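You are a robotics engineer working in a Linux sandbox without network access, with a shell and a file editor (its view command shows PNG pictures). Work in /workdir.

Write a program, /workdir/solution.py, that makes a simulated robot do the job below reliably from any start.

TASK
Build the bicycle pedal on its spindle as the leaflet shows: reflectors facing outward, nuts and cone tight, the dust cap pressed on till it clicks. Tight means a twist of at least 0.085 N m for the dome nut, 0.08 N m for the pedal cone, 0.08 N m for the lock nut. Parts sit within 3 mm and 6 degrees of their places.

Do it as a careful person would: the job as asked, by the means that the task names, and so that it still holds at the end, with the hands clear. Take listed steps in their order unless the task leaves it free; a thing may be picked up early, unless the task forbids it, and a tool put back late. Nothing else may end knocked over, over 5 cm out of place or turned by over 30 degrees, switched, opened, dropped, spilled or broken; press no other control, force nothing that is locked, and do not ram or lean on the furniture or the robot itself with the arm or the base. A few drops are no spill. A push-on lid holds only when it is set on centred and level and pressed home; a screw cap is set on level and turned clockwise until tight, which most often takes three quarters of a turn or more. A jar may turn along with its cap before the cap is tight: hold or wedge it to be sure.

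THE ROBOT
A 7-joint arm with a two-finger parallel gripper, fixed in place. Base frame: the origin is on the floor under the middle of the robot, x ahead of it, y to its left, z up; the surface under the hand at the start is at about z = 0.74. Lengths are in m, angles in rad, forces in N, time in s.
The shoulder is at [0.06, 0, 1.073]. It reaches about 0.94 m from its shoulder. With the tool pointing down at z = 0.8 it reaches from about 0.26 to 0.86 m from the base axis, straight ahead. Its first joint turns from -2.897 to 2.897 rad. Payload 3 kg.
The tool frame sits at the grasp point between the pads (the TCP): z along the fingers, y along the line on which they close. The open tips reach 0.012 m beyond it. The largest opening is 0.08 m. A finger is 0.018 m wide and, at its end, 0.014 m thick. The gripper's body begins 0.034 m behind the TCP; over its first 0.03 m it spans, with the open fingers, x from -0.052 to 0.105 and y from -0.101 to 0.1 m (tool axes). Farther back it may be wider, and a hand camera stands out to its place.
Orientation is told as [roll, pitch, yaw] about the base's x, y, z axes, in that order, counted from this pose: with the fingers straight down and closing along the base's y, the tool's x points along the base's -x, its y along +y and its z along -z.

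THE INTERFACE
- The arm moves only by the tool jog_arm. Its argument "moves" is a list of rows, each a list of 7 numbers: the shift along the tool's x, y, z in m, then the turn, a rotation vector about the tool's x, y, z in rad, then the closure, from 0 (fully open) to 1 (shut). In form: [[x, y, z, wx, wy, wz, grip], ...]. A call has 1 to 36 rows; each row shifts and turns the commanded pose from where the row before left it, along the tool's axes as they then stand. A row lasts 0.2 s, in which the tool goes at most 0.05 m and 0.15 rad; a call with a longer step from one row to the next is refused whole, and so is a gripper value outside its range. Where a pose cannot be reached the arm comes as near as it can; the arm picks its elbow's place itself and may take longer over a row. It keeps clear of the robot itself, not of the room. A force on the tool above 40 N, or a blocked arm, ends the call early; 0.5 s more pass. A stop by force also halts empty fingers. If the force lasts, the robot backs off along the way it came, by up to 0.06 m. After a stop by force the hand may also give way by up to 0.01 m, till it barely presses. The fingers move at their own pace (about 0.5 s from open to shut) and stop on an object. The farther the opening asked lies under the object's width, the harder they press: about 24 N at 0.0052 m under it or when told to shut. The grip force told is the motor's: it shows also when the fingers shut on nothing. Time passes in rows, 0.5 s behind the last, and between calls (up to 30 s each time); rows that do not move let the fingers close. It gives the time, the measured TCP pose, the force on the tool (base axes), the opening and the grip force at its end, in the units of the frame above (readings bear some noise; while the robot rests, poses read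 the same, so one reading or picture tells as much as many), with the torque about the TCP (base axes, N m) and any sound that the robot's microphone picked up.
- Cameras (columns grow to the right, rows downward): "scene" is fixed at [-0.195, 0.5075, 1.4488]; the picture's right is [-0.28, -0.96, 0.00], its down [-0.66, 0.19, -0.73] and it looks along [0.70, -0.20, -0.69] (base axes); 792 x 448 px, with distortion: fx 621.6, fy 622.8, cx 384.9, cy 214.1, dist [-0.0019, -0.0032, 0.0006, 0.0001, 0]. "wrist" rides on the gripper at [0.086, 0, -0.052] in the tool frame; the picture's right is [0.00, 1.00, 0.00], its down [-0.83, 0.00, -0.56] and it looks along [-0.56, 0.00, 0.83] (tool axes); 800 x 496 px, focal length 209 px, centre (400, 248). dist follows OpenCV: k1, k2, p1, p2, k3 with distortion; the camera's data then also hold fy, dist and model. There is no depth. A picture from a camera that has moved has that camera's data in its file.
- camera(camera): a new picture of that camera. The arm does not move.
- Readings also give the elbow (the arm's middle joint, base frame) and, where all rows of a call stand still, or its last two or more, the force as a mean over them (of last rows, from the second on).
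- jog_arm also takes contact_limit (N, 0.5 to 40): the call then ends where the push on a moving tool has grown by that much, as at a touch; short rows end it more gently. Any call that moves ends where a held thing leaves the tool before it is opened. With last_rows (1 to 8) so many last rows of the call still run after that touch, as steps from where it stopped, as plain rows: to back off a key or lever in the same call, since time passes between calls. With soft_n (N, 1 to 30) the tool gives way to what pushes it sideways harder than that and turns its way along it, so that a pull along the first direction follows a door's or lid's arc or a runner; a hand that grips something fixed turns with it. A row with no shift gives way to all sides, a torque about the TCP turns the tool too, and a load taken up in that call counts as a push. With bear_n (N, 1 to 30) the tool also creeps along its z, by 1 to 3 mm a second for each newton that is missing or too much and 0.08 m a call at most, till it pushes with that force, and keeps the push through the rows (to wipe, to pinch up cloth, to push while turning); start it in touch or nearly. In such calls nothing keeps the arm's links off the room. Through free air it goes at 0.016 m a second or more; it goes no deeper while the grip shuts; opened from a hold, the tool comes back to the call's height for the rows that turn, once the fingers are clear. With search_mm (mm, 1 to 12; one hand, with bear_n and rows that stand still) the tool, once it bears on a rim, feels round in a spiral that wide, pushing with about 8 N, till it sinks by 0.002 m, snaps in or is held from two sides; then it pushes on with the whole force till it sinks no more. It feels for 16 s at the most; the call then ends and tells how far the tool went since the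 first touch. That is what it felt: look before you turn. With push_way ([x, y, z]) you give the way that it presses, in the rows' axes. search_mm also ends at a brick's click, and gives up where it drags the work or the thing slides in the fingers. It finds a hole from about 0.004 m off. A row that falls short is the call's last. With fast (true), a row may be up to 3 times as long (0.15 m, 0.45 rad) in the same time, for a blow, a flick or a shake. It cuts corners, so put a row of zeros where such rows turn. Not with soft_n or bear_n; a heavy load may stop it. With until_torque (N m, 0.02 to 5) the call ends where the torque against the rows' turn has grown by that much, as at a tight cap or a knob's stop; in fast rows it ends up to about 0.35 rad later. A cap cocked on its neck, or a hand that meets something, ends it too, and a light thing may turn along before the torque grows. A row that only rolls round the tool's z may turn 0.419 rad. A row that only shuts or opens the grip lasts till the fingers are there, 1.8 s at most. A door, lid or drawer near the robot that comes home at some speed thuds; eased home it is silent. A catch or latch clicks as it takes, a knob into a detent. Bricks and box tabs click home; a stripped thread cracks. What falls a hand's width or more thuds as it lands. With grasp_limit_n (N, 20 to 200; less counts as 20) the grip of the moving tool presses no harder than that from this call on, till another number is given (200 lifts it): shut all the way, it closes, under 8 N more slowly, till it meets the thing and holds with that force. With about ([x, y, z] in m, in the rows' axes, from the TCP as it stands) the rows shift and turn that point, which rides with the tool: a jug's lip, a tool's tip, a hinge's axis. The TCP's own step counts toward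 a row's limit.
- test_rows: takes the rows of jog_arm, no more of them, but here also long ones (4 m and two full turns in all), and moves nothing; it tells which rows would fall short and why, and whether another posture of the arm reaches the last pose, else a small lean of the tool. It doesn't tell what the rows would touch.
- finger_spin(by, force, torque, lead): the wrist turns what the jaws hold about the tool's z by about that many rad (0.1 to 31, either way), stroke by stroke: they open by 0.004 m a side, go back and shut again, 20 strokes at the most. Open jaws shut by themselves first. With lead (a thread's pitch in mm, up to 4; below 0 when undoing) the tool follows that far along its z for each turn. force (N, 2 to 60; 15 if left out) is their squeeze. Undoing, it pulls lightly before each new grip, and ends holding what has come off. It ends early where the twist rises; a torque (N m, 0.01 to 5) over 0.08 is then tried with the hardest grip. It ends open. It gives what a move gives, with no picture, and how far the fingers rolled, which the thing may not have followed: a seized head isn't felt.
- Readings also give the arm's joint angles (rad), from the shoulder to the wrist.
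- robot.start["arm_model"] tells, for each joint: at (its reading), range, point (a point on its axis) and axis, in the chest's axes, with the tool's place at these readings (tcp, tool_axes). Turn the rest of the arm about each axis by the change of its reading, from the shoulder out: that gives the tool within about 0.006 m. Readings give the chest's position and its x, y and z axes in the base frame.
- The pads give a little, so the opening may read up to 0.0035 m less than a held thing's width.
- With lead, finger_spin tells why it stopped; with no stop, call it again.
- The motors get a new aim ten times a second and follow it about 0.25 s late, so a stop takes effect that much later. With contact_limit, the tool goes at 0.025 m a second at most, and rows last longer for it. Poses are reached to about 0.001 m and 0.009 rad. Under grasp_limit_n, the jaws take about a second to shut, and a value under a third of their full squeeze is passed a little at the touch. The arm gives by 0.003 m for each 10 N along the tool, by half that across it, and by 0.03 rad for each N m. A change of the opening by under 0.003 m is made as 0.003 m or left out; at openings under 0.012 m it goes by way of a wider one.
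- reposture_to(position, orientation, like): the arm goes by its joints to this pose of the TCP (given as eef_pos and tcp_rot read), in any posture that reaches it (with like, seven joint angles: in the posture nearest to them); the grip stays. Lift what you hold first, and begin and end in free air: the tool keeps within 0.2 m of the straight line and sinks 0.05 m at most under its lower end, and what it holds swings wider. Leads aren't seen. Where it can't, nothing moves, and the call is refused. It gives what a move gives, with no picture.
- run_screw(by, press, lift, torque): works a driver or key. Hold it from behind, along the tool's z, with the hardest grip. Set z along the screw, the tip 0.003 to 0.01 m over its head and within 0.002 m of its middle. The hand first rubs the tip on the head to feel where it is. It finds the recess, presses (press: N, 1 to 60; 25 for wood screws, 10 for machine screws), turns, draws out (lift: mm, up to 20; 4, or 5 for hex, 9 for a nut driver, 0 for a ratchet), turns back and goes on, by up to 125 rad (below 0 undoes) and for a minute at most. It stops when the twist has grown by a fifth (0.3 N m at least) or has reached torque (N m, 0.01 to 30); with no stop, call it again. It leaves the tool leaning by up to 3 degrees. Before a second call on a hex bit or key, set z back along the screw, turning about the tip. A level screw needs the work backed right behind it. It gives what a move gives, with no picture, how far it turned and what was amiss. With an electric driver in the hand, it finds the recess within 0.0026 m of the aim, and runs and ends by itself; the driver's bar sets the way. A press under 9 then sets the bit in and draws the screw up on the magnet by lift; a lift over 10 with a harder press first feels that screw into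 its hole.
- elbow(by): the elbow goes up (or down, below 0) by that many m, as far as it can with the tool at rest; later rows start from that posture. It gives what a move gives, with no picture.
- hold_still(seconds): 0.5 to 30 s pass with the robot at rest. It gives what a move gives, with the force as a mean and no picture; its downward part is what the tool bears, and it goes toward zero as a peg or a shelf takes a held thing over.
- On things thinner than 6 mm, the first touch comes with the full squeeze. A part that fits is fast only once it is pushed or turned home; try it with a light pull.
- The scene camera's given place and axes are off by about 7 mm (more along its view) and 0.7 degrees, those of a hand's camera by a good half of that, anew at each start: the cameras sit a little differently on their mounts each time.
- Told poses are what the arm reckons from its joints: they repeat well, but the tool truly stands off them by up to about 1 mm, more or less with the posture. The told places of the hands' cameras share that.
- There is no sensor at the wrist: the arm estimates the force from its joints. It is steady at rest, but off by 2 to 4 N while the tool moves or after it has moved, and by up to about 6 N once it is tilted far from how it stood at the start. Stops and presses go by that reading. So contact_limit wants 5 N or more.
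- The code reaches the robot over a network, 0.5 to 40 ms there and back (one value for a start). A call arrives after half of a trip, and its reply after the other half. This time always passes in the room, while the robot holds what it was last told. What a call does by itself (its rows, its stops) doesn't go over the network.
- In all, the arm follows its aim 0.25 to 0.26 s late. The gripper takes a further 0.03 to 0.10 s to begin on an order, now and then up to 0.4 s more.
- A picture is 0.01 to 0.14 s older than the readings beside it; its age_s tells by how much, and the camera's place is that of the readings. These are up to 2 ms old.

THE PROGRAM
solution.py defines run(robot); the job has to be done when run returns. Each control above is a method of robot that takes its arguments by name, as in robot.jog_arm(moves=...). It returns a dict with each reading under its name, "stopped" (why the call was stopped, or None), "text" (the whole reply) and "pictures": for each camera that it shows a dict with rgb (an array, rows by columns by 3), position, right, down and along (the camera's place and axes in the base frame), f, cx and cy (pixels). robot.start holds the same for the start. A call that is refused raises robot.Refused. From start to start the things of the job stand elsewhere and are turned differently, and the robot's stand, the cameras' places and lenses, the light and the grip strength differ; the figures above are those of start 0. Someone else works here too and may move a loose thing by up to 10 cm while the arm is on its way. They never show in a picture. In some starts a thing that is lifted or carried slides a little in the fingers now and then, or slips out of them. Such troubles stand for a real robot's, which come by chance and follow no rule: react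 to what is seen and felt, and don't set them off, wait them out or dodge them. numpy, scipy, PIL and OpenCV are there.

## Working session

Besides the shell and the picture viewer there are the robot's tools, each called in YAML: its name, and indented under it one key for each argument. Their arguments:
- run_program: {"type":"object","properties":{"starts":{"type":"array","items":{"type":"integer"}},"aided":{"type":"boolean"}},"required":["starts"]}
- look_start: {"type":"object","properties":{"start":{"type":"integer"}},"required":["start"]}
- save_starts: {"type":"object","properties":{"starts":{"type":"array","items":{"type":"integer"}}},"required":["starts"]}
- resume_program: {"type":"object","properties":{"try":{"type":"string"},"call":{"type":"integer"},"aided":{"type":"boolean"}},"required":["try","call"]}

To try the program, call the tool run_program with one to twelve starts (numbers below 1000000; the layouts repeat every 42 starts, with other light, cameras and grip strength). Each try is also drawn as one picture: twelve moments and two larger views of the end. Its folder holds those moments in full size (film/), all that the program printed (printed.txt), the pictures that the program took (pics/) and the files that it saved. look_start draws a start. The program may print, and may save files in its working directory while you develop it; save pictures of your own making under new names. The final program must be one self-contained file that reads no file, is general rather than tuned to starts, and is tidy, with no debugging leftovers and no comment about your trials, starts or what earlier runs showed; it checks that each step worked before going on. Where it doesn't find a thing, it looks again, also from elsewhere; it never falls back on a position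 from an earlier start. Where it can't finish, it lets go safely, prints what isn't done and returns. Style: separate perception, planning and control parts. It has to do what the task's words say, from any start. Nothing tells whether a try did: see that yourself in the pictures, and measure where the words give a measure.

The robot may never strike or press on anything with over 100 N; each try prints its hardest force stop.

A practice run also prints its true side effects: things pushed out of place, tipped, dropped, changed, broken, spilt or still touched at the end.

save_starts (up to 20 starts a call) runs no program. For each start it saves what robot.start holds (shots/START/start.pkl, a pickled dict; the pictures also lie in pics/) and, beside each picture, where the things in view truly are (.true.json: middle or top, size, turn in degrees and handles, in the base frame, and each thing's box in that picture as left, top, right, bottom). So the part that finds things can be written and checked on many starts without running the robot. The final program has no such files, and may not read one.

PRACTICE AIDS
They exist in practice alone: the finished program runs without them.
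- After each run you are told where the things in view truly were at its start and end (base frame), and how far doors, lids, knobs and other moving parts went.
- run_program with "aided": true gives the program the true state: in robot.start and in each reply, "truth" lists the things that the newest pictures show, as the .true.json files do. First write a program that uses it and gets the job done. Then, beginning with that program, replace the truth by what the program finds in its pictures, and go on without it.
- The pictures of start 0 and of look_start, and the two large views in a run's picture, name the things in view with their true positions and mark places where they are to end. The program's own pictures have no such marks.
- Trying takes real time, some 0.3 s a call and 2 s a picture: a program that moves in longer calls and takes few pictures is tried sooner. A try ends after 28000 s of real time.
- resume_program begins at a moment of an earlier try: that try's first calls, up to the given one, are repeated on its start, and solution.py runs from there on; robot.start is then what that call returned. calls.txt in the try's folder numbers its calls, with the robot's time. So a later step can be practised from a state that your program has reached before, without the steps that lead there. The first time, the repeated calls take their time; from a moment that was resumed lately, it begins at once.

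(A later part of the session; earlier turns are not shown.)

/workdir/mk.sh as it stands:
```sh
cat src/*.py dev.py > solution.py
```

```bash
cd /workdir; cat src/g_job.py
```

```text
# ======================================================================================
# The leaflet's steps
# ======================================================================================

STROKE = pi / 3
ALONG = (0, pi)
FRAME_Z, TREAD_Z, PLATE_Z = 38.5, 3.1, 71.0


@dataclass(eq=False)
class Step:
    name: str
    kind: Kind
    seat: np.ndarray        # where the part belongs, counted from its carrier
    carrier: "Step"         # the step whose part takes it; None for the stand
    entry: float            # how far over its seat the part first meets the spindle, a rod or the slot
    stop: float             # how far over its seat it is let go, or meets its thread
    headings: tuple = ()    # for a part that is round or a nut: those of the hand that keep clear of the rest
    pitch: float = 0.0      # of its thread
    twist: float = 0.0      # N m to which it is tightened
    part: Part = None
    attempts: int = 0
    fast: bool = False      # the nut has been tightened, or the cap pressed home


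def leaflet_steps():
    sides, turning = (turn(), turn(z=pi)), tuple(heading + STROKE / 2 for heading in ALONG)
    frame = Step("frame", FRAME_KIND, shift(z=FRAME_Z), None, 104.5, 0)
    treads = [Step("tread", TREAD_KIND, side @ shift(ROD_X, 0, TREAD_Z), frame, 80, 0) for side in sides]
    return [
        Step("lower ball race", RACE_KIND, shift(z=36.5), None, 106.5, 75.5, ALL_ROUND),
        frame,
        *treads,
        *(Step("reflector", REFLECTOR_KIND, shift(9.7, 0, 8), tread, 60, 19) for tread in treads),
        Step("end plate", PLATE_KIND, shift(z=PLATE_Z), frame, 33.5, 0),
        *(Step("dome nut", DOME_KIND, side @ shift(ROD_X, 0, PLATE_Z + 4), frame, 8, 5.5, turning, 0.8, 0.1)
          for side in sides),
        Step("upper ball race", RACE_KIND, shift(z=117.8), None, 25.2, 5, (-0.4, 0, 0.4, pi - 0.4, pi, pi + 0.4)),
        Step("cone", CONE_KIND, shift(z=123.1), None, 20, 4.5, turning, 1.0, 0.12),
        Step("lock nut", LOCK_NUT_KIND, shift(z=133.1), None, 10, 7, ALL_ROUND, 1.0, 0.15),
        Step("dust cap", CAP_KIND, shift(z=75.4), frame, 35, 3.5, ALL_ROUND),
    ]


class Assembly:
    """Builds the pedal."""

    def __init__(self, shop):
        self.shop, self.arm = shop, shop.arm
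        self.to_do, self.done = leaflet_steps(), []

    @property
    def frame(self):
        return next(part for part in self.shop.parts if part.kind is FRAME_KIND)

    @property
    def treads(self):
        return [step for step in self.done if step.kind is TREAD_KIND]

    def seat_of(self, step):
        return (self.shop.stand if step.carrier is None else step.carrier.part.pose) @ step.seat

    def best_seat(self, step, hold):
        """Of the equivalent poses of a part in its seat, the one that suits the arm best with this hold; and its cost."""
        seat, options = self.seat_of(step), []
        if step.headings:
            spins = np.array(step.headings) - heading_of(inv(hold))
        else:
            spins = np.arange(0, 2 * pi - 0.01, step.kind.period)
        for spin in spins:
            tool = seat @ turn(z=spin) @ inv(hold)
            tools = [tool, tool @ turn(z=STROKE)] if step.pitch else [tool]
            if all(reachable(tool, 0) for tool in tools):
                options.append((max(map(twist_cost, tools)), seat @ turn(z=spin)))
        return min(options, key=lambda option: option[0], default=(np.inf, None))[::-1]

    # ---- Checking ----

    def inspect(self, count=2):
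        """Views of the pedal from that many sides. The frame has some play, and what it carries goes with it."""
        shop, tools = self.shop, []
        hang = max([0] + [carry(hold, shape.skeleton)[:, 2].max() for shape, hold in shop.load()])
        for heading in np.arange(12) * pi / 6:
            tool = drawn_in(shop.stand @ tool_pose((0, 0, max(172, 160 + hang)), heading) @ shift(x=-15))
            if reachable(tool) and heading % pi > 0.1 and (count > 2 or heading % (pi / 2) > 0.1):
                tools.append(tool)
        tools.sort(key=twist_of)
        now = twist_of(self.arm.aim)
        spans = [tools[first:first + 3 * count - 2:3] for first in range(len(tools))]
        spans = [span for span in spans if len(span) == max(map(len, spans))]
        chosen = min((way for span in spans for way in (span, span[::-1])), key=lambda way: abs(twist_of(way[0]) - now))
        views = [shop.look_from(tool) for tool in chosen]
        for top in [step for step in self.done if step.kind in (FRAME_KIND, PLATE_KIND)][-1:]:
            over = top.seat if top.carrier else np.eye(4)
            pose = fit_pose(top.kind.shape, self.frame.pose @ over, views, FRAME_PLAY, FINE, shop.screens(top.part))
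            self.carry_along(self.frame, pose @ inv(over))
            note(' frame', ps(inv(self.shop.stand) @ self.frame.pose))  #D
        for step in self.treads:
            self.measure(step, views)
        return views

    def carry_along(self, part, pose):
        """Gives a part on the pedal a new pose, and those that it carries with it."""
        for step in self.done:
            if step.carrier and step.carrier.part is part:
                self.carry_along(step.part, pose @ inv(part.pose) @ step.part.pose)
        part.pose = pose

    def measure(self, step, views):
        """Takes the pose of a part on the pedal anew. Returns whether it is seen there."""
        part, seat = step.part, self.seat_of(step)
        pose, score = fit_seated(part.kind, seat, views, self.shop.screens(part))
        note(' seen', step.name, ps(inv(seat) @ pose), '%.2f' % score)  #D
        if score > SEATED:
            self.carry_along(part, pose)
        return score > SEATED

    def offset(self, step):
        return inv(self.seat_of(step)) @ step.part.pose

    def review(self, step):
        """Looks at the pedal. Returns whether the step's part is on it; if it should be but is not, it is lost."""
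        shop, part = self.shop, step.part
        views = self.inspect(3 if step.kind in (FRAME_KIND, TREAD_KIND) else 2)
        if shop.held is part or norm((part.pose - shop.stand)[:2, 3]) > 50:
            return False
        part.lost = not (self.measure(step, views) or self.measure(step, self.inspect(4)))
        return not part.lost

    def is_home(self, step):
        """Pictures tell heights only roughly, so a part that stays where it is when worked on is given more leeway."""
        offset = self.offset(step)
        if (step.pitch or step.kind is CAP_KIND) and not step.fast:
            return False
        return norm(offset[:3, 3]) < min(1.1 + 0.5 * step.attempts, 2.8) and tilt_of(offset) < 0.07

    def askew(self, step):
        return abs(yaw_of(self.offset(step)))

    # ---- Fitting ----

    def line_up(self, goal):
        """Brings the held part to a pose, always by the same short way so that the joints' play repeats."""
        arm, hold = self.arm, self.shop.hold
        tool = goal @ inv(hold)
        run_in = carry(turn(z=bearing_of(goal[:3, 3])), [0, 2, 4])
        for _ in range(4):
            arm.move(shift(*run_in) @ tool, tool, tool, sync=False)
            miss = (goal - arm.measured @ hold)[:2, 3]
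            if norm(miss) < 0.2:
                break
            tool = shift(*miss) @ tool
        note('  line', miss.round(2))  #D
        return tool

    def lower(self, tool, seat, step):
        """Lowers the held part till its stop or till it sticks, slowly where it may; returns how far over its seat."""
        left = (self.arm.measured @ self.shop.hold - seat)[2, 3]
        while True:
            levels = [left]
            while levels[-1] > step.stop - 1:
                delicate = levels[-1] > step.entry - 5 or levels[-1] < step.stop + 9
                levels.append(levels[-1] - (1.2 if delicate else 3.5))
            self.arm.move(*(shift(z=level) @ tool for level in (*levels[1:-1], step.stop - 1)), contact_limit=7)
            before, left = left, (self.arm.measured @ self.shop.hold - seat)[2, 3]
            note('  lowered to', (self.arm.measured @ self.shop.hold - seat)[:3, 3].round(2), self.arm.force, bool(self.arm.reading['stopped']))  #D
            if left < step.stop + 1.2 or before - left < 1.2:
                return left

    def insert(self, step):
        """Threads the held part on as far as its stop; where it sticks, it is lifted a little and tried aside."""
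        shop = self.shop
        seat, left = self.best_seat(step, shop.hold)[0], step.entry
        if seat is None:
            shop.put_down()
            raise Setback(f"the {step.name} cannot be fitted as it was held")
        shop.travel(shift(z=step.entry + 10) @ seat @ inv(shop.hold))
        shop.check_hold()
        tag(step.name + ' hover')  #D
        for hop in hops(step.kind):
            rise = left + 1.5
            tool = shift(z=-rise) @ self.line_up(shift(z=rise) @ seat @ hop)
            if self.lower(tool, seat, step) > step.stop + 1.2:
                shop.check_hold()
            left = (self.arm.measured @ shop.hold - seat)[2, 3]
            if left < step.stop + 1.2:
                return
        raise Setback(f"the {step.name} sticks {left:.0f} mm over its seat")

    def fit(self, step):
        """Puts the held part on the pedal and lets go of it; a nut is screwed down, and the cap pressed on."""
        step.fast = False
        self.insert(step)
        if step.kind is CAP_KIND:
            step.fast = self.arm.press(shift(z=-step.stop) @ self.arm.aim, 28)
        if step.pitch:
            self.arm.roll(STROKE)
        self.shop.release(8)
        if step.pitch:
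            self.screw_down(step, step.stop)

    def hand_at(self, step, place):
        """A pose of the hand, fingers down, with the TCP at a place that is counted from the step's seat."""
        return self.best_seat(step, inv(tool_pose(place, 0)))[0] @ tool_pose(place, 0)

    def approach(self, tool, gap):
        """Lowers the hand, opened that wide, to a pose on the pedal."""
        self.shop.rise(TABLE_Z + 172)
        self.arm.jaws(gap)
        self.shop.travel(shift(z=max(20, TABLE_Z + 172 - tool[2, 3])) @ tool)

    def screw_down(self, step, rise):
        """Runs a nut down from that far over its seat, the last turns with an eye on the twist, and tightens it."""
        arm, start = self.arm, self.hand_at(step, (0, 0, TIP + 2.3))
        arm.go(start)
        arm.strokes(round((rise / step.pitch - 1.7) * 2 * pi / STROKE), STROKE, start)
        stroke = partial(arm.spin, start, by=STROKE, lead=step.pitch)
        for _ in range(20):
            if stroke(torque=step.twist):
                stroke(torque=1.4 * step.twist)
                step.fast = stroke(torque=step.twist)
            if step.fast or arm.gap < step.kind.width + 3:
                return

    def square_up(self, step):
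        """Takes a tread by its outer end and turns it into line. The frame goes along first, as far as its pegs let it."""
        error = yaw_of(self.offset(step))
        play = wrap(yaw_of(self.frame.pose) - yaw_of(self.shop.stand), pi) + np.sign(error) * 0.04
        goal = self.frame.pose @ turn(z=-play) @ step.seat
        grip = min((tool_pose((16, 0, 61.5), heading) for heading in ALONG),
                   key=lambda grip: (not reachable(goal @ grip, 0), twist_cost(goal @ grip)))
        start = self.seat_of(step) @ turn(z=error) @ grip
        self.approach(start, 44)
        self.arm.reach_down(start)
        self.arm.jaws(0)
        self.arm.move(goal @ grip, goal @ grip, sweep=0.03, sync=False)
        self.arm.jaws(36)

    def mend(self, step):
        """Works on a part that is on the pedal, but not home."""
        shop, kind = self.shop, step.kind
        rise = self.offset(step)[2, 3]
        note(' MEND', step.name, '%.1f' % rise)  #D
        if step.pitch:
            start = self.hand_at(step, (0, 0, TIP + 2.3))
            self.approach(start, kind.width + 8)
            self.arm.reach_down(start)
            self.screw_down(step, min(rise, step.stop))
        elif kind in (CAP_KIND, REFLECTOR_KIND):
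            top = self.hand_at(step, (4 * (kind is REFLECTOR_KIND), 0, kind.shape.skeleton[:, 2].max() + TIP))
            self.approach(shift(z=rise) @ top, 0)
            self.arm.go(shift(z=rise + 8) @ top)
            self.arm.press(top, 36 if kind is CAP_KIND else 6)
            step.fast = True
        else:
            tool = step.part.pose @ inv(self.seat_of(step)) @ self.hand_at(step, (0, 0, kind.grip_height))
            self.approach(tool, kind.width + 12)
            shop.grip(step.part, Grasp(tool, kind.width))
            self.fit(step)

    def attempt(self, step):
        """Takes a step up from whatever state the last attempt has left, and checks the outcome."""
        shop = self.shop
        step.attempts += 1
        on_pedal = step.attempts > 1 and self.review(step)
        if not (on_pedal and self.is_home(step)):
            if on_pedal:
                self.mend(step)
            else:
                if shop.held is not step.part:
                    shop.fetch(step.part)
                self.fit(step)
            shop.rise(TABLE_Z + 172)
            if not (self.review(step) and self.is_home(step)):
                raise Setback(f"the {step.name} is not in its place")

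    def straighten(self, tolerance):
        """The treads can turn on their rods while the other parts are fitted."""
        for _ in range(4):
            worst = max(self.treads, key=self.askew, default=None)
            if worst is None or self.askew(worst) < tolerance:
                return
            note(' SQUARE %.1f' % np.degrees(self.askew(worst)))  #D
            self.square_up(worst)
            self.inspect()

    def choose_part(self, step):
        """Of the parts that are left for a step, the nearest of those that can be taken as they rest."""
        def trouble(part):
            return part.lost, not any(fitting_grasps(part, self.shop.room(part))), norm(part.pose[:2, 3])

        parts = [part for part in self.shop.parts if part.kind is step.kind and not part.fitted]
        for part in parts:
            part.use_cost = lambda hold: self.best_seat(step, hold)[1]
        return min(parts, key=trouble)

    def build(self):
        shop = self.shop
        while self.to_do:
            step = self.to_do[0]
            note('STEP', step.name)  #D
            shop.persist(partial(self.straighten, 0.04 if step.kind is CAP_KIND else 0.15))
            step.part = self.choose_part(step)
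            inject(self, step)  #D
            shop.persist(partial(self.attempt, step))
            step.part.fitted = True
            self.done.append(self.to_do.pop(0))

    def faults(self):
        return ([f"the {step.name} is not fitted" for step in self.to_do]
                + [f"a tread stands {np.degrees(self.askew(step)):.0f} degrees askew"
                   for step in self.treads if self.askew(step) > np.radians(6)])


def run(robot):
    robot = Spy(robot)  #D
    shop = Workshop(Arm(robot))
    robot.arm = shop.arm  #D
    assembly = Assembly(shop)
    try:
        shop.persist(shop.survey, 3)
        shop.clear_the_way()
        assembly.build()
    except Unfinished as reason:
        print(f"Stopped, as {reason}.")
    finally:  #D
        dump()  #D
    shop.withdraw()
    faults = assembly.faults()
    print(f"Not done: {'; '.join(faults)}." if faults else "The pedal is built.")
```

```bash
cd /workdir; cat dev.py; sh mk.sh; sed -i 's/^DROPS=0/DROPS=4/' solution.py; python -c "import solution"; cat src/f_workshop.py
```

```text
# ---- development helpers ----
import pickle,time
T0=time.time()
SHOTS=[]; LOG=open('log.txt','w')
class Spy:
    def __init__(s,robot): s.r=robot; s.start=robot.start; s.Refused=robot.Refused; s.last=robot.start; s.n=0
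    def __getattr__(s,name):
        def call(**kw):
            d=getattr(s.r,name)(**kw); s.n+=1
            if name=='camera':
                p=dict(d['pictures'][kw['camera']]); p['tag']=str(s.n); p['cam']=kw['camera']; p['read']={k:v for k,v in s.last.items() if k not in('pictures','truth')}; p['truth']=d.get('truth'); p['mount']=s.arm.mount; del p['rgb']; SHOTS.append(p)
                LOG.write('%d camera %s shot %d\n'%(s.n,kw['camera'],len(SHOTS)-1))
            else:
                if 'eef_pos' in d: s.last=d
                LOG.write('%d r%.0f %s %s %s\n'%(s.n,time.time()-T0,name,{k:(len(v) if k=='moves' else v) for k,v in kw.items()},brief(d)))
            LOG.flush(); return d
        return call
def brief(d):
    if 'eef_pos' not in d: return d['text']
    x={k:v for k,v in d.items() if k not in ('stopped','text','time','eef_pos','tcp_rot','wrist_force','moment','finger_gap','grasp_force','joint angles','elbow',"joints allow a turn about the tool's z of",'chest position','chest axes','pictures','truth','mean force','arm_model')}
    return 't%.0f %s %s F%s M%s g%.1f/%.0f %s'%(d['time'],np.round(np.array(d['eef_pos'])*1000,1),d['tcp_rot'],d['wrist_force'],d['moment'],d['finger_gap']*1000,d['grasp_force'],'q%.2f '%d['joint angles'][2]+str(x).replace('; the commanded pose now lies on the row\'s line, as far along as the tool got','').replace('the force on the tool changed by as much as was asked','touch') if x else 'q%.2f'%d['joint angles'][2])
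def dump(): pickle.dump(SHOTS,open('shots.pkl','wb'))
def tag(t): SHOTS[-1]['tag']=t
def ps(T): return '(%.2f %.2f %.2f yaw %.1f tilt %.1f %.1f)'%(*T[:3,3],np.degrees(yaw_of(T)),np.degrees(T[0,2]),np.degrees(T[1,2]))

def note(*a): LOG.write('# '+' '.join(map(str,a))+'\n'); LOG.flush()
D=np.radians
cv2.setNumThreads(1)
DROPS=0
def inject(asm,step):
    """practice only: let go of the part somewhere early on its way"""
    shop,arm=asm.shop,asm.arm
    rng=np.random.default_rng(int(abs(shop.stand[0,3]))*100+len(asm.done))
    if rng.random()>DROPS*(1.3 if step.kind.tall else .8)/13: return
    def travel(goal):
        if not (shop.held is step.part and norm((goal-shop.stand)[:2,3])<60): return Workshop.travel(shop,goal)
        del shop.travel
        rows,poses=arm.rows_to(route(arm.aim,goal,arm.gap,shop.obstacles(),shop.load()),40,.14)
        k=int(rng.integers(0,min(12,max(1,len(rows)-3)))); rows=[[0.]*6+[1.]]*2+rows[:k+2]
        rows=[r[:6]+[1-(arm.gap+12)/OPEN if i>=k else 1.] for i,r in enumerate(rows)]
        arm.reading=arm.call('jog_arm',moves=rows); arm.aim=arm.measured; arm.jaws(0)
        note('INJECTED',step.name,k,arm.aim[:3,3].round()); raise Dropped
    shop.travel=travel


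# ======================================================================================
# Finding and fetching parts
# ======================================================================================

class Workshop:
    """Knows where things are, and fetches parts."""

    def __init__(self, arm):
        self.arm = arm
        self.stand = self.tray = self.leaflet = self.table = None
        self.evidence = self.background = None      # the survey's views: whole, and with the kit's parts left out
        self.parts, self.failed_grasps = [], []
        self.held = self.hold = self.taken_with = None

    def fixtures(self):
        things = (STAND, self.stand), (TRAY, self.tray), (LEAFLET, self.leaflet)
        return [(shape, pose) for shape, pose in things if pose is not None]

    def obstacles(self, *but):
        return self.fixtures() + [(part.kind.shape, part.pose) for part in self.parts
                                  if not part.lost and part not in (self.held, *but)]

    def screens(self, part, *but):
        """The things that may hide a part from the camera."""
        at = self.arm.aim if part is self.held else part.pose
        return [(shape, pose) for shape, pose in self.obstacles(part, *but) if norm((pose - at)[:2, 3]) < 130 + shape.radius]

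    def room(self, *but):
        return Room(self.obstacles(*but), self.evidence, self.failed_grasps)

    def load(self):
        return [(self.held.kind.shape, self.hold)] if self.held else []

    def travel(self, goal):
        self.arm.go(*route(self.arm.aim, goal, self.arm.gap, self.obstacles(), self.load()))
        self.arm.raise_elbow()

    def look_from(self, tool):
        self.travel(tool)
        view = self.arm.look()
        view.hand += [(shape, view.tool @ hold) for shape, hold in self.load()]
        return view

    def look_at(self, place, twists):
        """Close views of a place, one for each twist with which the arm gets there."""
        arm, views = self.arm, []
        for twist in twists:
            for tool in islice(viewpoints(place, twist, arm.gap, self.obstacles()), 4):
                if arm.can_reach(*route(arm.aim, tool, arm.gap, self.obstacles())):
                    views.append(self.look_from(tool))
                    break
        return views

    def rise(self, height):
        self.arm.go(drawn_in(shift(z=max(0, height - self.arm.aim[2, 3])) @ self.arm.aim, 4), stride=15)

    # ---- Finding ----

    def first_views(self):
        """The pictures at the start, then ones from a sweep high over the tables."""
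        pictures = self.arm.robot.start["pictures"]
        yield View(pictures["scene"])
        yield View(pictures["wrist"], self.arm.mount, self.arm.gap)
        first = bearing_of(self.arm.aim[:3, 3])
        for bearing in (*np.arange(first, 1.9, 0.5), *np.arange(1.5, -1.9, -0.5)):
            self.arm.go(lookout(carry(upright(*SHOULDER, bearing), [520, 0, 0])))
            yield self.arm.look()

    def find_fixtures(self):
        """Finds the tray, the stand and the leaflet; returns the views from above that showed them."""
        self.rise(LOOKOUT_Z)
        for view in self.first_views():
            work = find_work(Evidence([view]), SHOULDER, 900)
            if work:
                tray, stand = work
                near = np.sign(wrap(bearing_of(self.arm.aim[:3, 3]) - bearing_of(stand[:3, 3]))) or 1
                views = [self.look_from(lookout(stand[:3, 3], 130 * side)) for side in (near, -near)]
                evidence = Evidence(views)
                work = find_work(evidence, tray[:3, 3], 150)
                if work:
                    self.tray, self.stand = work
                    self.leaflet = find_leaflet(evidence, self.stand)
                    return views
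        raise Unfinished("the stand and the tray of the pedal's kit were not found")

    def beside_stand(self, side):
        place = self.stand[:3, 3] + carry(turn(z=yaw_of(self.leaflet)), [270 * side, -20, 190])
        return within_reach(place, bearing_of(place))

    def survey(self):
        """Looks at the stand from all round, which also shows how the hand camera sits, and finds the parts."""
        far = self.find_fixtures()
        side = np.sign(wrap(bearing_of(self.arm.aim[:3, 3]) - bearing_of(self.stand[:3, 3]))) or 1
        far.append(self.look_from(self.beside_stand(side)))
        place = self.stand[:3, 3] + [0, 0, 170]
        near = [self.look_from(drawn_in(tool_pose(place, bearing_of(place) + twist) @ shift(x=-15)))
                for twist in np.radians([-100, -45, 10, 65, 120, 180])]
        far.append(self.look_from(self.beside_stand(-side)))
        self.stand, self.arm.mount, score = calibrate(refined(Evidence(near), STAND_PATTERN, self.stand), near, far)
        note('stand', ps(self.stand), 'cal %.2f' % score, (inv(CAMERA_MOUNT) @ self.arm.mount)[:3, 3].round(1))  #D
        if score < 0.5:
            raise Setback("the pictures of the stand do not agree")
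        self.evidence = Evidence(near + far)
        self.leaflet = refined(self.evidence, LEAFLET_PATTERN, self.leaflet)
        self.tray = fit_pose(TRAY, refined(self.evidence, TRAY_PATTERN, self.tray), near + far, ON_TABLE, COARSE)
        note('tray', ps(self.tray), 'leaflet', ps(self.leaflet))  #D
        self.parts = [Part(kind, self.tray @ place, place, stowed=True) for kind, place in TRAY_PLACES]
        self.parts += [Part(kind, self.stand, lost=True) for kind in LOOSE_KINDS]
        self.table = table_top(self.evidence, self.stand[:3, 3])
        for _ in range(2):      # the parts that are found first may hide others in some of the views
            find_parts(near + far, self.parts, self.stand[:3, 3], self.table, self.obstacles())
        self.background = Evidence(near + far, self.obstacles()[3:])

    def follow_tray(self, views):
        """Follows the tray if it has been moved, with the parts that are still in it."""
        self.tray = follow_tray(self.tray, views)
        for part in self.parts:
            if part.stowed:
                pose, score = settle(part.kind, [self.tray @ part.place], views, self.screens(part))
                note(' tray', ps(self.tray), part.kind.name, part.lost, '%.2f' % score)  #D
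                if score > SEEN or not part.lost:
                    part.pose, part.lost = pose if score > SEEN else self.tray @ part.place, False

    def leads(self, part, views, centre, radius):
        """Places where the colour of a lost part shows anew, and the evidence for them."""
        evidence = Evidence(views, self.obstacles()[2:])
        ground = self.room().ground(grid(centre, radius, 3))
        return fresh_patches(evidence, self.background, part.kind, ground, self.table), evidence

    def sighting(self, part, views, place):
        """The pose that a lost part most likely has, near a place or back in the tray, and the merit of that."""
        seeds, evidence = self.leads(part, views, place, 130)
        options = list(stray_sightings(evidence, self.background, part.kind, seeds[:8], self.table, self.obstacles()))
        if part.place is not None:
            options.append(stowed_sighting(part, self.tray, views, self.obstacles()))
        return best_of(options)

    def tours(self):
        """Ever more views for the search: none, two from high up, then those of two rounds lower down."""
        around = carry(upright(*self.stand[:3, 3], yaw_of(self.leaflet)),
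                       [[0, -170, 0], [-220, -170, 0], [-220, 40, 0], [220, 40, 0], [220, -170, 0]])
        yield []
        yield [self.look_from(lookout(self.stand[:3, 3], 130 * side)) for side in SIDES]
        for places, twist in ((around, 0.3), (around[::-1], 2.4)):
            yield [view for place in places for view in self.look_at(place, [twist])]

    def locate(self, part):
        """Searches for a lost part: where it was last known, then ever farther afield. Returns whether it is found."""
        views, visited, best = [], [], (None, 0.0)
        for tour in self.tours():
            views += tour
            places = list(self.leads(part, views, self.stand[:3, 3], 480)[0][:4]) if tour else [part.pose[:3, 3]]
            while places and best[1] < CERTAIN:
                place = on_table(places.pop(0))
                if any(norm(place - other) < 60 for other in visited):
                    continue
                visited.append(place)
                views += self.look_at(place, (0, 1.6, pi)) or [self.look_from(lookout(place))]
                self.follow_tray(views[-3:])
                if not part.lost:
                    return True
                pose, merit = self.sighting(part, views[-3:], place)
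                note(' SIGHTING', part.kind.name, place.round(), pose is not None and ps(pose), '%.2f' % merit)  #D
                middle = on_table(carry(pose, part.kind.shape.middle)) if merit > LIKELY else place
                if all(norm(middle - other) >= 60 for other in visited):
                    places.insert(0, middle)
                else:
                    best = best_of([best, (pose, merit)])
            if best[1] > (CONVINCING if tour else CERTAIN):
                break
        else:
            find_parts(views, [part], self.stand[:3, 3], self.table, self.obstacles())
        if part.lost and best[1] > LIKELY:
            part.pose, part.lost = best[0], False
        part.stowed = part.place is not None and norm((part.pose - self.tray @ part.place)[:3, 3]) < 3
        return not part.lost

    def confirm(self, part, views):
        """Checks that a part is where it was thought to be, and takes its pose anew."""
        guesses = [part.pose] if part.stowed else lookalikes(part.kind, part.pose)
        pose, score = settle(part.kind, guesses, views, self.screens(part))
        note(' confirm', part.kind.name, ps(pose), 'moved %.1f' % norm((pose - part.pose)[:3, 3]), '%.2f' % score)  #D
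        if score < SEEN:
            part.lost = True
            raise Setback(f"the {part.kind.name} is not where it was")
        part.pose = pose

    # ---- Fetching ----

    def pick(self, part, plan):
        """Takes a part with the grasp that plan() gives, planning anew if the part turns out to rest otherwise."""
        def as_expected(distance, angle):
            change = inv(expected) @ part.pose
            return norm(change[:3, 3]) < distance and norm(rotvec(change)) < angle

        arm, views = self.arm, []
        for distance in (1.5, 3, 5, 5):
            grasp, expected = plan(), part.pose
            if (not views or norm(rotvec(inv(arm.aim) @ grasp.tool)) > 0.3 or norm((arm.aim - grasp.tool)[:2, 3]) > 25
                    or abs(arm.gap - grasp.gap) > 3):
                self.rise(TABLE_Z + 110)
                arm.jaws(grasp.gap)
                views.append(self.look_from(drawn_in(shift(z=max(45, TABLE_Z + 110 - grasp.tool[2, 3])) @ grasp.tool)))
                self.confirm(part, views)
            if as_expected(distance, distance / 30):
                arm.go(drawn_in(shift(z=26) @ part.pose @ inv(expected) @ grasp.tool, 4))
                views.append(arm.look())
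                self.confirm(part, views)
                if as_expected(distance + 3, 0.2):
                    return self.grip(part, replace(grasp, tool=part.pose @ inv(expected) @ grasp.tool))
        raise Setback(f"the pictures of the {part.kind.name} do not agree")

    def grip(self, part, grasp):
        """Lowers the open hand from over a part, closes it, looks how it holds the part, and lifts that."""
        arm, kind = self.arm, part.kind
        self.failed_grasps.append(grasp.tool)
        arm.reach_down(grasp.tool)
        arm.jaws(0)
        if not max(0.7 * min(kind.width, grasp.width) - 1, 1) < arm.gap < grasp.width + 3:
            raise Setback(f"the jaws closed to {arm.gap:.1f} mm on the {kind.name}")
        self.failed_grasps.pop()
        view = arm.look()
        tag(kind.name + ' gripped')  #D
        self.hold = hold_at_rest(kind, part.pose, view, self.screens(part))
        self.held, self.taken_with, part.stowed = part, Grasp(view.tool, arm.gap), False
        note(' took', kind.name, 'gap %.1f' % arm.gap, 'lean %.0f twist %.0f' % (np.degrees(lean_of(arm.aim[2, :3])), np.degrees(twist_of(arm.aim))), 'hold', ps(POINTING_DOWN @ self.hold))  #D
        self.rise(arm.aim[2, 3] + 25)

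    def has_dropped(self):
        return self.held and self.arm.gap < 0.4 * self.taken_with.width

    def check_hold(self):
        """Looks at how the part hangs in the fingers."""
        if self.has_dropped():
            raise Dropped
        self.hold = hold_in_flight(self.held.kind, self.hold, self.arm.look(), self.screens(self.held))

    def release(self, opening=10):
        part, self.held = self.held, None
        part.pose = self.arm.measured @ self.hold
        self.arm.jaws(self.arm.gap + opening)

    def landing(self, part, hold, width, spots, *via):
        """The best pose in which the arm can set a part down, coming by way of some others; or None."""
        ways = landings(part, hold, width, spots, self.room(part))
        return next((tool for _, tool in islice(ways, 12) if self.arm.can_reach(*via, shift(z=70) @ tool, tool)), None)

    def put_down(self):
        """Leaves the held part on the table, upright or one step nearer to that; failing this, where it was taken."""
        arm, part = self.arm, self.held
        spots = self.room().free_spots(part.pose[:3, 3])
        for rise in (60, 12):
            tool = self.landing(part, self.hold, arm.gap, spots)
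            tool = self.taken_with.tool if tool is None else tool
            if rise > 20 or norm((tool - arm.aim)[:2, 3]) > 10 or norm(rotvec(inv(tool) @ arm.aim)) > 0.3:
                self.travel(drawn_in(shift(z=60) @ tool, 4))
                self.check_hold()
        arm.go(drawn_in(shift(z=rise) @ tool, 4))
        for _ in range(2):
            arm.move(shift(z=-0.5) @ tool, stride=1.5, contact_limit=6)
        self.release()
        self.rise(TABLE_Z + 120)
        note(' put down', part.kind.name, ps(part.pose), 'lean %.0f' % np.degrees(lean_of(arm.aim[2, :3])))  #D
        if tool is not self.taken_with.tool and tilt_of(part.pose) < part.kind.steadiness + 0.1:
            part.pose = upright(*on_table(part.pose[:3, 3]), yaw_of(part.pose))
        else:
            part.lost = abs(part.pose[2, 2]) > 0.05

    def bring_closer(self, part):
        """Moves a part to a free spot within easy reach."""
        def plan():
            spots = self.room(part).free_spots(part.pose[:3, 3])
            for grasp in islice(moving_grasps(part, spots, self.room(part)), 25):
                above = drawn_in(shift(z=60) @ grasp.tool)
                if self.arm.can_reach(above, grasp.tool) and self.landing(
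                        part, inv(grasp.tool) @ part.pose, grasp.width, spots, above) is not None:
                    return grasp
            raise NoGrasp(f"there is no way to take the {part.kind.name}")

        self.pick(part, plan)
        self.put_down()

    def fetch(self, part):
        """Ends with the part in the fingers, in a hold that suits its fitting."""
        def plan():
            for grasp in fitting_grasps(part, self.room(part)):
                return grasp
            raise NoGrasp(f"the {part.kind.name} cannot be taken as it rests")

        if self.held:
            self.put_down()
        for _ in range(7):
            if part.lost and not self.locate(part):
                raise Unfinished(f"the {part.kind.name} is nowhere to be seen")
            try:
                return self.pick(part, plan)
            except NoGrasp:
                self.bring_closer(part)
        raise Setback(f"the {part.kind.name} does not come to rest upright")

    def clear_the_way(self):
        """Brings closer those parts that are out of reach, or that the growing pedal would hem in."""
        def attempt(part):
            if self.held:
                self.put_down()
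            room = Room([*self.fixtures(), (WHOLE_PEDAL, self.stand)], self.evidence)
            if (not part.lost or self.locate(part)) and not any(fitting_grasps(part, room)):
                with suppress(NoGrasp):
                    self.bring_closer(part)

        for part in self.parts:
            if part.place is None:
                self.persist(lambda: attempt(part))

    # ---- Mending ----

    def persist(self, action, attempts=8):
        """Repeats an action until it goes through, drawing the hand back after each setback."""
        for _ in range(attempts):
            try:
                return action()
            except Setback as setback:
                print(f"Setback: {setback}.")
                note('SETBACK', setback, self.arm.aim[:3, 3].round())  #D
                self.draw_back()
        raise Unfinished("there were too many setbacks")

    def draw_back(self):
        """Lifts the hand clear, and takes note if it has lost what it held."""
        for _ in range(2):
            with suppress(Setback):
                if self.has_dropped():
                    self.held.pose, self.held.lost, self.held = self.arm.measured @ self.hold, True, None
                if not self.held and self.arm.closure == 1:
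                    self.arm.jaws(self.arm.gap + 10)
                return self.rise(max(TABLE_Z + 170, self.arm.aim[2, 3] + 20))

    def withdraw(self):
        """Leaves what the hand holds on the table, and lifts the hand clear of everything."""
        def attempt():
            if self.held:
                self.put_down()
            self.rise(LOOKOUT_Z)

        with suppress(Unfinished):
            self.persist(attempt, 3)
```

run_program:
  starts: [20,21,24,26,29,30,31,32]
  aided: true

```text
start 20: the program ran to its end; ended at 2002 s after 903 calls; force stops 0; side effects: none; picture: runs/034_start20/film.png
truly, at the start (base frame, m): pedal ball race middle [0.505, 0.092, 0.762], turned -114.0 degrees; pedal ball race middle [0.565, 0.073, 0.762], turned -114.0 degrees; pedal frame middle [0.459, 0.453, 0.782], turned -136.0 degrees; rubber tread middle [0.71, 0.29, 0.774], turned -95.0 degrees; pedal reflector middle [0.614, 0.183, 0.779], turned 66.0 degrees; rubber tread middle [0.712, 0.367, 0.774], turned 145.0 degrees; pedal reflector middle [0.593, 0.137, 0.779], turned -114.0 degrees; end plate middle [0.54, 0.177, 0.764], turned -114.0 degrees; dome nut middle [0.686, 0.145, 0.747], turned -171.0 degrees; dome nut middle [0.838, 0.096, 0.747], turned 173.0 degrees; pedal cone middle [0.481, 0.313, 0.745], turned 152.0 degrees; lock nut middle [0.734, 0.201, 0.744], turned 93.0 degrees; dust cap middle [0.45, 0.573, 0.757], turned 177.0 degrees
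truly, at the end (base frame, m): pedal frame middle [0.608, 0.35, 0.821], turned -91.0 degrees; rubber tread middle [0.607, 0.379, 0.816], turned 92.0 degrees; pedal reflector middle [0.607, 0.388, 0.819], turned 92.0 degrees; rubber tread middle [0.607, 0.321, 0.816], turned -93.0 degrees; end plate middle [0.607, 0.35, 0.852], turned -90.0 degrees; dome nut middle [0.608, 0.378, 0.861], turned -125.0 degrees; dome nut middle [0.607, 0.322, 0.861], turned -158.0 degrees; dust cap middle [0.608, 0.35, 0.872], turned 149.0 degrees; pedal leaflet middle [0.86, 0.441, 0.873], turned -93.0 degrees; pedal parts board middle [0.556, 0.137, 0.753], turned -114.0 degrees
Setback: the part has left the fingers.
Setback: the part has left the fingers.
Setback: the part has left the fingers.
Setback: the reflector is not where it was.
Setback: the reflector is not where it was.
Setback: the part has left the fingers.
The pedal is built.

start 21: the program ran to its end; ended at 356 s after 189 calls; force stops 0; side effects: none; picture: runs/034_start21/film.png
truly, at the start (base frame, m): pedal ball race middle [0.632, 0.473, 0.762], turned -44.0 degrees; pedal ball race middle [0.67, 0.524, 0.762], turned -44.0 degrees; pedal frame middle [0.465, 0.688, 0.782], turned -107.0 degrees; rubber tread middle [0.241, 0.77, 0.774], turned -120.0 degrees; pedal reflector middle [0.584, 0.607, 0.779], turned 136.0 degrees; rubber tread middle [0.497, 0.43, 0.774], turned 168.0 degrees; pedal reflector middle [0.62, 0.572, 0.779], turned -44.0 degrees; end plate middle [0.564, 0.536, 0.764], turned -44.0 degrees; dome nut middle [0.375, 0.55, 0.747], turned 106.0 degrees; dome nut middle [0.476, 0.342, 0.747], turned -158.0 degrees; pedal cone middle [0.342, 0.433,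 0.745], turned -88.0 degrees; lock nut middle [0.535, 0.39, 0.744], turned -45.0 degrees; dust cap middle [0.214, 0.661, 0.757], turned -37.0 degrees
truly, at the end (base frame, m): pedal ball race middle [0.43, 0.572, 0.78], turned -39.0 degrees; pedal ball race middle [0.67, 0.524, 0.762], turned -44.0 degrees; pedal frame middle [0.538, 0.683, 0.754], turned 125.0 degrees; rubber tread middle [0.241, 0.77, 0.774], turned -120.0 degrees; pedal reflector middle [0.584, 0.607, 0.779], turned 136.0 degrees; rubber tread middle [0.497, 0.43, 0.774], turned 168.0 degrees; pedal reflector middle [0.62, 0.572, 0.779], turned -44.0 degrees; end plate middle [0.564, 0.536, 0.764], turned -44.0 degrees; dome nut middle [0.269, 0.529, 0.747], turned 163.0 degrees; dome nut middle [0.476, 0.342, 0.747], turned -158.0 degrees; pedal cone middle [0.342, 0.433, 0.745], turned -88.0 degrees; lock nut middle [0.535, 0.39, 0.744], turned -45.0 degrees; dust cap middle [0.214, 0.661, 0.757], turned -37.0 degrees; pedal parts board middle [0.606, 0.537, 0.753], turned -44.0 degrees; pedal leaflet middle [0.71, 0.77, 0.873], turned -39.0 degrees
Setback: the part has left the fingers.
Setback: the part has left the fingers.
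Setback: there is no way to take the frame.
Setback: there is no way to take the frame.
Setback: there is no way to take the frame.
Setback: there is no way to take the frame.
Setback: there is no way to take the frame.
Setback: there is no way to take the frame.
Setback: there is no way to take the frame.
Stopped, as there were too many setbacks.
Not done: the frame is not fitted; the tread is not fitted; the tread is not fitted; the reflector is not fitted; the reflector is not fitted; the end plate is not fitted; the dome nut is not fitted; the dome nut is not fitted; the upper ball race is not fitted; the cone is not fitted; the lock nut is not fitted; the dust cap is not fitted.

start 24: the program ran to its end; ended at 965 s after 661 calls; force stops 0; side effects: none; picture: runs/034_start24/film.png
truly, at the start (base frame, m): pedal ball race middle [0.459, 0.364, 0.762], turned -28.0 degrees; pedal ball race middle [0.483, 0.423, 0.762], turned -28.0 degrees; pedal frame middle [0.243, 0.34, 0.782], turned 75.0 degrees; rubber tread middle [0.13, 0.679, 0.774], turned -30.0 degrees; pedal reflector middle [0.377, 0.479, 0.779], turned 152.0 degrees; rubber tread middle [0.099, 0.609, 0.774], turned -55.0 degrees; pedal reflector middle [0.421, 0.456, 0.779], turned -28.0 degrees; end plate middle [0.377, 0.406, 0.764], turned -28.0 degrees; dome nut middle [0.318, 0.271, 0.747], turned -159.0 degrees; dome nut middle [0.335, 0.599, 0.747], turned -173.0 degrees; pedal cone middle [0.056, 0.534, 0.745], turned 122.0 degrees; lock nut middle [0.167, 0.543, 0.744], turned 25.0 degrees; dust cap middle [0.213, 0.431, 0.757], turned 145.0 degrees; pedal parts board middle [0.418, 0.418, 0.753], turned -28.0 degrees
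truly, at the end (base frame, m): pedal ball race middle [0.486, 0.417, 0.762], turned -29.0 degrees; pedal frame middle [0.253, 0.537, 0.821], turned 134.0 degrees; rubber tread middle [0.232, 0.558, 0.816], turned 136.0 degrees; pedal reflector middle [0.017, 0.738, 0.743], turned -29.0 degrees; rubber tread middle [0.273, 0.515, 0.816], turned -47.0 degrees; pedal reflector middle [0.423, 0.451, 0.779], turned -28.0 degrees; end plate middle [0.379, 0.403, 0.764], turned -28.0 degrees; dome nut middle [0.318, 0.271, 0.747], turned -159.0 degrees; dome nut middle [0.335, 0.599, 0.747], turned -173.0 degrees; pedal cone middle [0.056, 0.534, 0.745], turned 122.0 degrees; lock nut middle [-0.079, 0.66, 0.744], turned 133.0 degrees; dust cap middle [0.213, 0.431, 0.757], turned 145.0 degrees; hub ball race middle [-0.032, 0.788, 0.762], turned -45.0 degrees; snap ring middle [0.015, 0.831, 0.762], turned -45.0 degrees; pawl middle [-0.063, 0.757, 0.757], turned -45.0 degrees; sprocket middle [-0.065, 0.869, 0.762], turned -35.0 degrees
Setback: the part has left the fingers.
Setback: the part has left the fingers.
Setback: the reflector is not where it was.
Setback: the reflector does not come to rest upright.
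Setback: the jaws closed to 0.0 mm on the reflector.
Setback: the jaws closed to 0.0 mm on the reflector.
Setback: the jaws closed to 0.0 mm on the reflector.
Setback: the jaws closed to 0.0 mm on the reflector.
Setback: there is no way to take the reflector.
Stopped, as there were too many setbacks.
Not done: the reflector is not fitted; the reflector is not fitted; the end plate is not fitted; the dome nut is not fitted; the dome nut is not fitted; the upper ball race is not fitted; the cone is not fitted; the lock nut is not fitted; the dust cap is not fitted.

start 26: the program ran to its end; ended at 2277 s after 1048 calls; force stops 1, the hardest at 40 N; side effects: none; picture: runs/034_start26/film.png
truly, at the start (base frame, m): pedal ball race middle [0.574, 0.378, 0.762], turned -38.0 degrees; pedal ball race middle [0.608, 0.431, 0.762], turned -38.0 degrees; pedal frame middle [0.262, 0.519, 0.782], turned -178.0 degrees; rubber tread middle [0.284, 0.372, 0.774], turned 84.0 degrees; pedal reflector middle [0.514, 0.506, 0.779], turned 142.0 degrees; rubber tread middle [0.413, 0.378, 0.774], turned -173.0 degrees; pedal reflector middle [0.553, 0.475, 0.779], turned -38.0 degrees; end plate middle [0.501, 0.433, 0.764], turned -38.0 degrees; dome nut middle [0.218, 0.579, 0.747], turned -34.0 degrees; dome nut middle [0.355, 0.612, 0.747], turned -37.0 degrees; pedal cone middle [0.526, 0.306, 0.745], turned 84.0 degrees; lock nut middle [0.405, 0.296, 0.744], turned -104.0 degrees; dust cap middle [0.103, 0.619, 0.757], turned 157.0 degrees
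truly, at the end (base frame, m): pedal frame middle [0.394, 0.536, 0.821], turned 136.0 degrees; rubber tread middle [0.373, 0.557, 0.816], turned 138.0 degrees; pedal reflector middle [0.366, 0.563, 0.819], turned 138.0 degrees; rubber tread middle [0.415, 0.515, 0.816], turned -43.0 degrees; end plate middle [0.394, 0.536, 0.852], turned -45.0 degrees; dome nut middle [0.374, 0.556, 0.861], turned 1.0 degrees; dome nut middle [0.414, 0.516, 0.861], turned -179.0 degrees; dust cap middle [0.394, 0.536, 0.872], turned 124.0 degrees; pedal parts board middle [0.542, 0.438, 0.753], turned -38.0 degrees; pedal leaflet middle [0.529, 0.804, 0.873], turned -34.0 degrees
Setback: the part has left the fingers.
Setback: the part has left the fingers.
Setback: the part has left the fingers.
Setback: the hand does not come down to the part.
Setback: the reflector is not where it was.
Setback: the hand does not come down to the part.
Setback: the reflector is not where it was.
Setback: the part has left the fingers.
The pedal is built.

start 29: the program ran to its end; ended at 3121 s after 1288 calls; force stops 0; side effects: none; picture: runs/034_start29/film.png
truly, at the start (base frame, m): pedal ball race middle [0.466, 0.392, 0.762], turned -39.0 degrees; pedal ball race middle [0.5, 0.445, 0.762], turned -39.0 degrees; pedal frame middle [0.094, 0.639, 0.782], turned -46.0 degrees; rubber tread middle [0.222, 0.555, 0.774], turned 145.0 degrees; pedal reflector middle [0.407, 0.521, 0.779], turned 141.0 degrees; rubber tread middle [0.322, 0.765, 0.774], turned 161.0 degrees; pedal reflector middle [0.446, 0.489, 0.779], turned -39.0 degrees; end plate middle [0.393, 0.448, 0.764], turned -39.0 degrees; dome nut middle [0.358, 0.624, 0.747], turned -146.0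 degrees; dome nut middle [0.221, 0.619, 0.747], turned -42.0 degrees; pedal cone middle [0.524, 0.53, 0.745], turned -21.0 degrees; lock nut middle [0.594, 0.472, 0.744], turned 134.0 degrees; dust cap middle [0.117, 0.505, 0.757], turned 43.0 degrees
truly, at the end (base frame, m): pedal ball race middle [0.288, 0.572, 0.86], turned -40.0 degrees; pedal frame middle [0.289, 0.571, 0.821], turned -45.0 degrees; rubber tread middle [0.268, 0.592, 0.816], turned 136.0 degrees; rubber tread middle [0.309, 0.55, 0.816], turned -48.0 degrees; pedal reflector middle [0.315, 0.542, 0.819], turned -48.0 degrees; end plate middle [0.289, 0.571, 0.852], turned -45.0 degrees; dome nut middle [0.308, 0.551, 0.861], turned -110.0 degrees; dome nut middle [0.269, 0.591, 0.861], turned 133.0 degrees; pedal cone middle [0.288, 0.571, 0.868], turned 52.0 degrees; lock nut middle [0.288, 0.572, 0.877], turned -90.0 degrees; dust cap middle [0.117, 0.505, 0.757], turned 43.0 degrees; pedal parts board middle [0.436, 0.453, 0.753], turned -39.0 degrees; pedal leaflet middle [0.509, 0.816, 0.873], turned -37.0 degrees
Setback: the part has left the fingers.
Setback: the part has left the fingers.
Setback: the part has left the fingers.
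Setback: the part has left the fingers.
Setback: the dome nut is not where it was.
Setback: the part has left the fingers.
Setback: the part has left the fingers.
Setback: the part has left the fingers.
Setback: the lock nut is not in its place.
Setback: the lock nut is not in its place.
Setback: the lock nut is not in its place.
Setback: the lock nut is not in its place.
Setback: the lock nut is not in its place.
Setback: the lock nut is not in its place.
Stopped, as there were too many setbacks.
Not done: the lock nut is not fitted; the dust cap is not fitted.

start 30: the program ran to its end; ended at 1263 s after 799 calls; force stops 0; side effects: none; picture: runs/034_start30/film.png
truly, at the start (base frame, m): pedal ball race middle [0.475, 0.465, 0.762], turned -45.0 degrees; pedal ball race middle [0.515, 0.515, 0.762], turned -45.0 degrees; pedal frame middle [0.168, 0.738, 0.782], turned 23.0 degrees; rubber tread middle [0.177, 0.597, 0.774], turned -154.0 degrees; pedal reflector middle [0.43, 0.6, 0.779], turned 135.0 degrees; rubber tread middle [0.346, 0.662, 0.774], turned -167.0 degrees; pedal reflector middle [0.465, 0.564, 0.779], turned -45.0 degrees; end plate middle [0.409, 0.529, 0.764], turned -45.0 degrees; dome nut middle [0.37, 0.393, 0.747], turned -101.0 degrees; dome nut middle [0.277, 0.553, 0.747], turned -74.0 degrees; pedal cone middle [0.247, 0.493, 0.745], turned -22.0 degrees; lock nut middle [0.208, 0.692, 0.744], turned 48.0 degrees; dust cap middle [0.051, 0.8, 0.757], turned 140.0 degrees; pedal parts board middle [0.451, 0.529, 0.753], turned -45.0 degrees
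truly, at the end (base frame, m): pedal ball race middle [0.519, 0.53, 0.762], turned -48.0 degrees; pedal reflector middle [-0.045, 0.727, 0.743], turned 4.0 degrees; end plate middle [0.411, 0.543, 0.764], turned -47.0 degrees; pedal cone middle [0.247, 0.493, 0.745], turned -22.0 degrees; dust cap middle [0.1, 0.641, 0.757], turned 136.0 degrees; pawl middle [-0.028, 0.863, 0.757], turned -45.0 degrees; hub ball race middle [0.004, 0.894, 0.762], turned -45.0 degrees; pawl middle [-0.063, 0.899, 0.757], turned -45.0 degrees; snap ring middle [0.05, 0.937, 0.762], turned -45.0 degrees; pinion pin middle [-0.098, 0.934, 0.764], turned -45.0 degrees; sprocket middle [-0.03, 0.975, 0.762], turned -35.0 degrees; hub parts board middle [-0.044, 0.967, 0.752], turned -45.0 degrees; pinion pin middle [-0.127, 0.962, 0.764], turned -45.0 degrees; pinion pin middle [-0.155, 0.991, 0.764], turned -45.0 degrees; cage plate middle [-0.104, 1.02, 0.762], turned -5.0 degrees
Setback: the part has left the fingers.
Setback: there is no way to take the frame.
Setback: the part has left the fingers.
Setback: the reflector is not where it was.
Setback: the hand does not come down to the part.
Setback: the part has left the fingers.
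Setback: the part has left the fingers.
Setback: the jaws closed to 0.0 mm on the reflector.
Setback: the reflector is not where it was.
Setback: the reflector is not where it was.
Stopped, as there were too many setbacks.
Not done: the reflector is not fitted; the reflector is not fitted; the end plate is not fitted; the dome nut is not fitted; the dome nut is not fitted; the upper ball race is not fitted; the cone is not fitted; the lock nut is not fitted; the dust cap is not fitted.

start 31: the program ran to its end; ended at 1966 s after 839 calls; force stops 0; side effects: none; picture: runs/034_start31/film.png
truly, at the start (base frame, m): pedal ball race middle [0.458, 0.385, 0.762], turned -32.0 degrees; pedal ball race middle [0.485, 0.442, 0.762], turned -32.0 degrees; pedal frame middle [0.24, 0.741, 0.782], turned 146.0 degrees; rubber tread middle [0.116, 0.541, 0.774], turned 18.0 degrees; pedal reflector middle [0.383, 0.506, 0.779], turned 148.0 degrees; rubber tread middle [0.127, 0.732, 0.774], turned -64.0 degrees; pedal reflector middle [0.426, 0.479, 0.779], turned -32.0 degrees; end plate middle [0.379, 0.432, 0.764], turned -32.0 degrees; dome nut middle [0.259, 0.353, 0.747], turned -145.0 degrees; dome nut middle [0.179, 0.497, 0.747], turned 155.0 degrees; pedal cone middle [0.57, 0.48, 0.745], turned -118.0 degrees; lock nut middle [0.241, 0.474, 0.744], turned 77.0 degrees; dust cap middle [0.018, 0.597, 0.757], turned -75.0 degrees; pedal parts board middle [0.42, 0.442, 0.753], turned -32.0 degrees
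truly, at the end (base frame, m): pedal frame middle [0.289, 0.571, 0.821], turned 134.0 degrees; rubber tread middle [0.268, 0.593, 0.816], turned 134.0 degrees; pedal reflector middle [0.261, 0.6, 0.819], turned 134.0 degrees; rubber tread middle [0.309, 0.55, 0.816], turned -45.0 degrees; end plate middle [0.289, 0.571, 0.852], turned -46.0 degrees; dome nut middle [0.269, 0.591, 0.861], turned -109.0 degrees; dome nut middle [0.308, 0.551, 0.861], turned 156.0 degrees; dust cap middle [0.289, 0.571, 0.872], turned -92.0 degrees; pedal parts board middle [0.42, 0.442, 0.753], turned -32.0 degrees; pedal leaflet middle [0.493, 0.798, 0.873], turned -32.0 degrees
Setback: the part has left the fingers.
Setback: the part has left the fingers.
Setback: the part has left the fingers.
Setback: the part has left the fingers.
The pedal is built.

start 32: the program ran to its end; ended at 1490 s after 924 calls; force stops 0; side effects: none; picture: runs/034_start32/film.png
truly, at the start (base frame, m): pedal ball race middle [0.434, 0.282, 0.762], turned -63.0 degrees; pedal ball race middle [0.487, 0.318, 0.762], turned -63.0 degrees; pedal frame middle [-0.035, 0.606, 0.782], turned 114.0 degrees; rubber tread middle [0.177, 0.466, 0.774], turned -76.0 degrees; pedal reflector middle [0.432, 0.424, 0.779], turned 117.0 degrees; rubber tread middle [0.215, 0.374, 0.774], turned -56.0 degrees; pedal reflector middle [0.455, 0.38, 0.779], turned -63.0 degrees; end plate middle [0.39, 0.363, 0.764], turned -63.0 degrees; dome nut middle [0.182, 0.604, 0.747], turned -173.0 degrees; dome nut middle [0.12, 0.465, 0.747], turned -144.0 degrees; pedal cone middle [0.369, 0.182, 0.745], turned 154.0 degrees; lock nut middle [0.431, 0.6, 0.744], turned -144.0 degrees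; dust cap middle [0.236, 0.686, 0.757], turned -118.0 degrees; pawl middle [-0.028, 0.722, 0.757], turned -45.0 degrees; hub ball race middle [0.004, 0.753, 0.762], turned -45.0 degrees; snap ring middle [0.05, 0.795, 0.762], turned -45.0 degrees
truly, at the end (base frame, m): pedal ball race middle [0.49, 0.322, 0.762], turned -62.0 degrees; pedal frame middle [0.288, 0.501, 0.821], turned 137.0 degrees; rubber tread middle [0.31, 0.481, 0.816], turned -43.0 degrees; pedal reflector middle [0.432, 0.427, 0.779], turned 119.0 degrees; rubber tread middle [0.266, 0.521, 0.816], turned 135.0 degrees; pedal reflector middle [0.048, 0.697, 0.743], turned -60.0 degrees; end plate middle [0.373, 0.355, 0.752], turned -60.0 degrees; dome nut middle [0.182, 0.604, 0.747], turned -173.0 degrees; dome nut middle [0.12, 0.465, 0.747], turned -144.0 degrees; pedal cone middle [0.369, 0.182, 0.745], turned 154.0 degrees; lock nut middle [0.431, 0.6, 0.744], turned -144.0 degrees; dust cap middle [0.236, 0.686, 0.757], turned -118.0 degrees; hub ball race middle [0.003, 0.753, 0.762], turned -45.0 degrees; pawl middle [-0.028, 0.722, 0.757], turned -45.0 degrees; snap ring middle [0.049, 0.806, 0.761], turned -46.0 degrees; pawl middle [-0.063, 0.758, 0.757], turned -45.0 degrees
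Setback: the part has left the fingers.
Setback: the hand does not come down to the part.
Setback: the hand does not come down to the part.
Setback: the frame is not where it was.
Setback: the part has left the fingers.
Setback: the part has left the fingers.
Setback: the part has left the fingers.
Setback: the reflector is not where it was.
Setback: the jaws closed to 0.0 mm on the reflector.
Setback: the jaws closed to 0.0 mm on the reflector.
Setback: the jaws closed to 0.0 mm on the reflector.
Setback: the reflector is not where it was.
Stopped, as there were too many setbacks.
Not done: the reflector is not fitted; the reflector is not fitted; the end plate is not fitted; the dome nut is not fitted; the dome nut is not fitted; the upper ball race is not fitted; the cone is not fitted; the lock nut is not fitted; the dust cap is not fitted.
```

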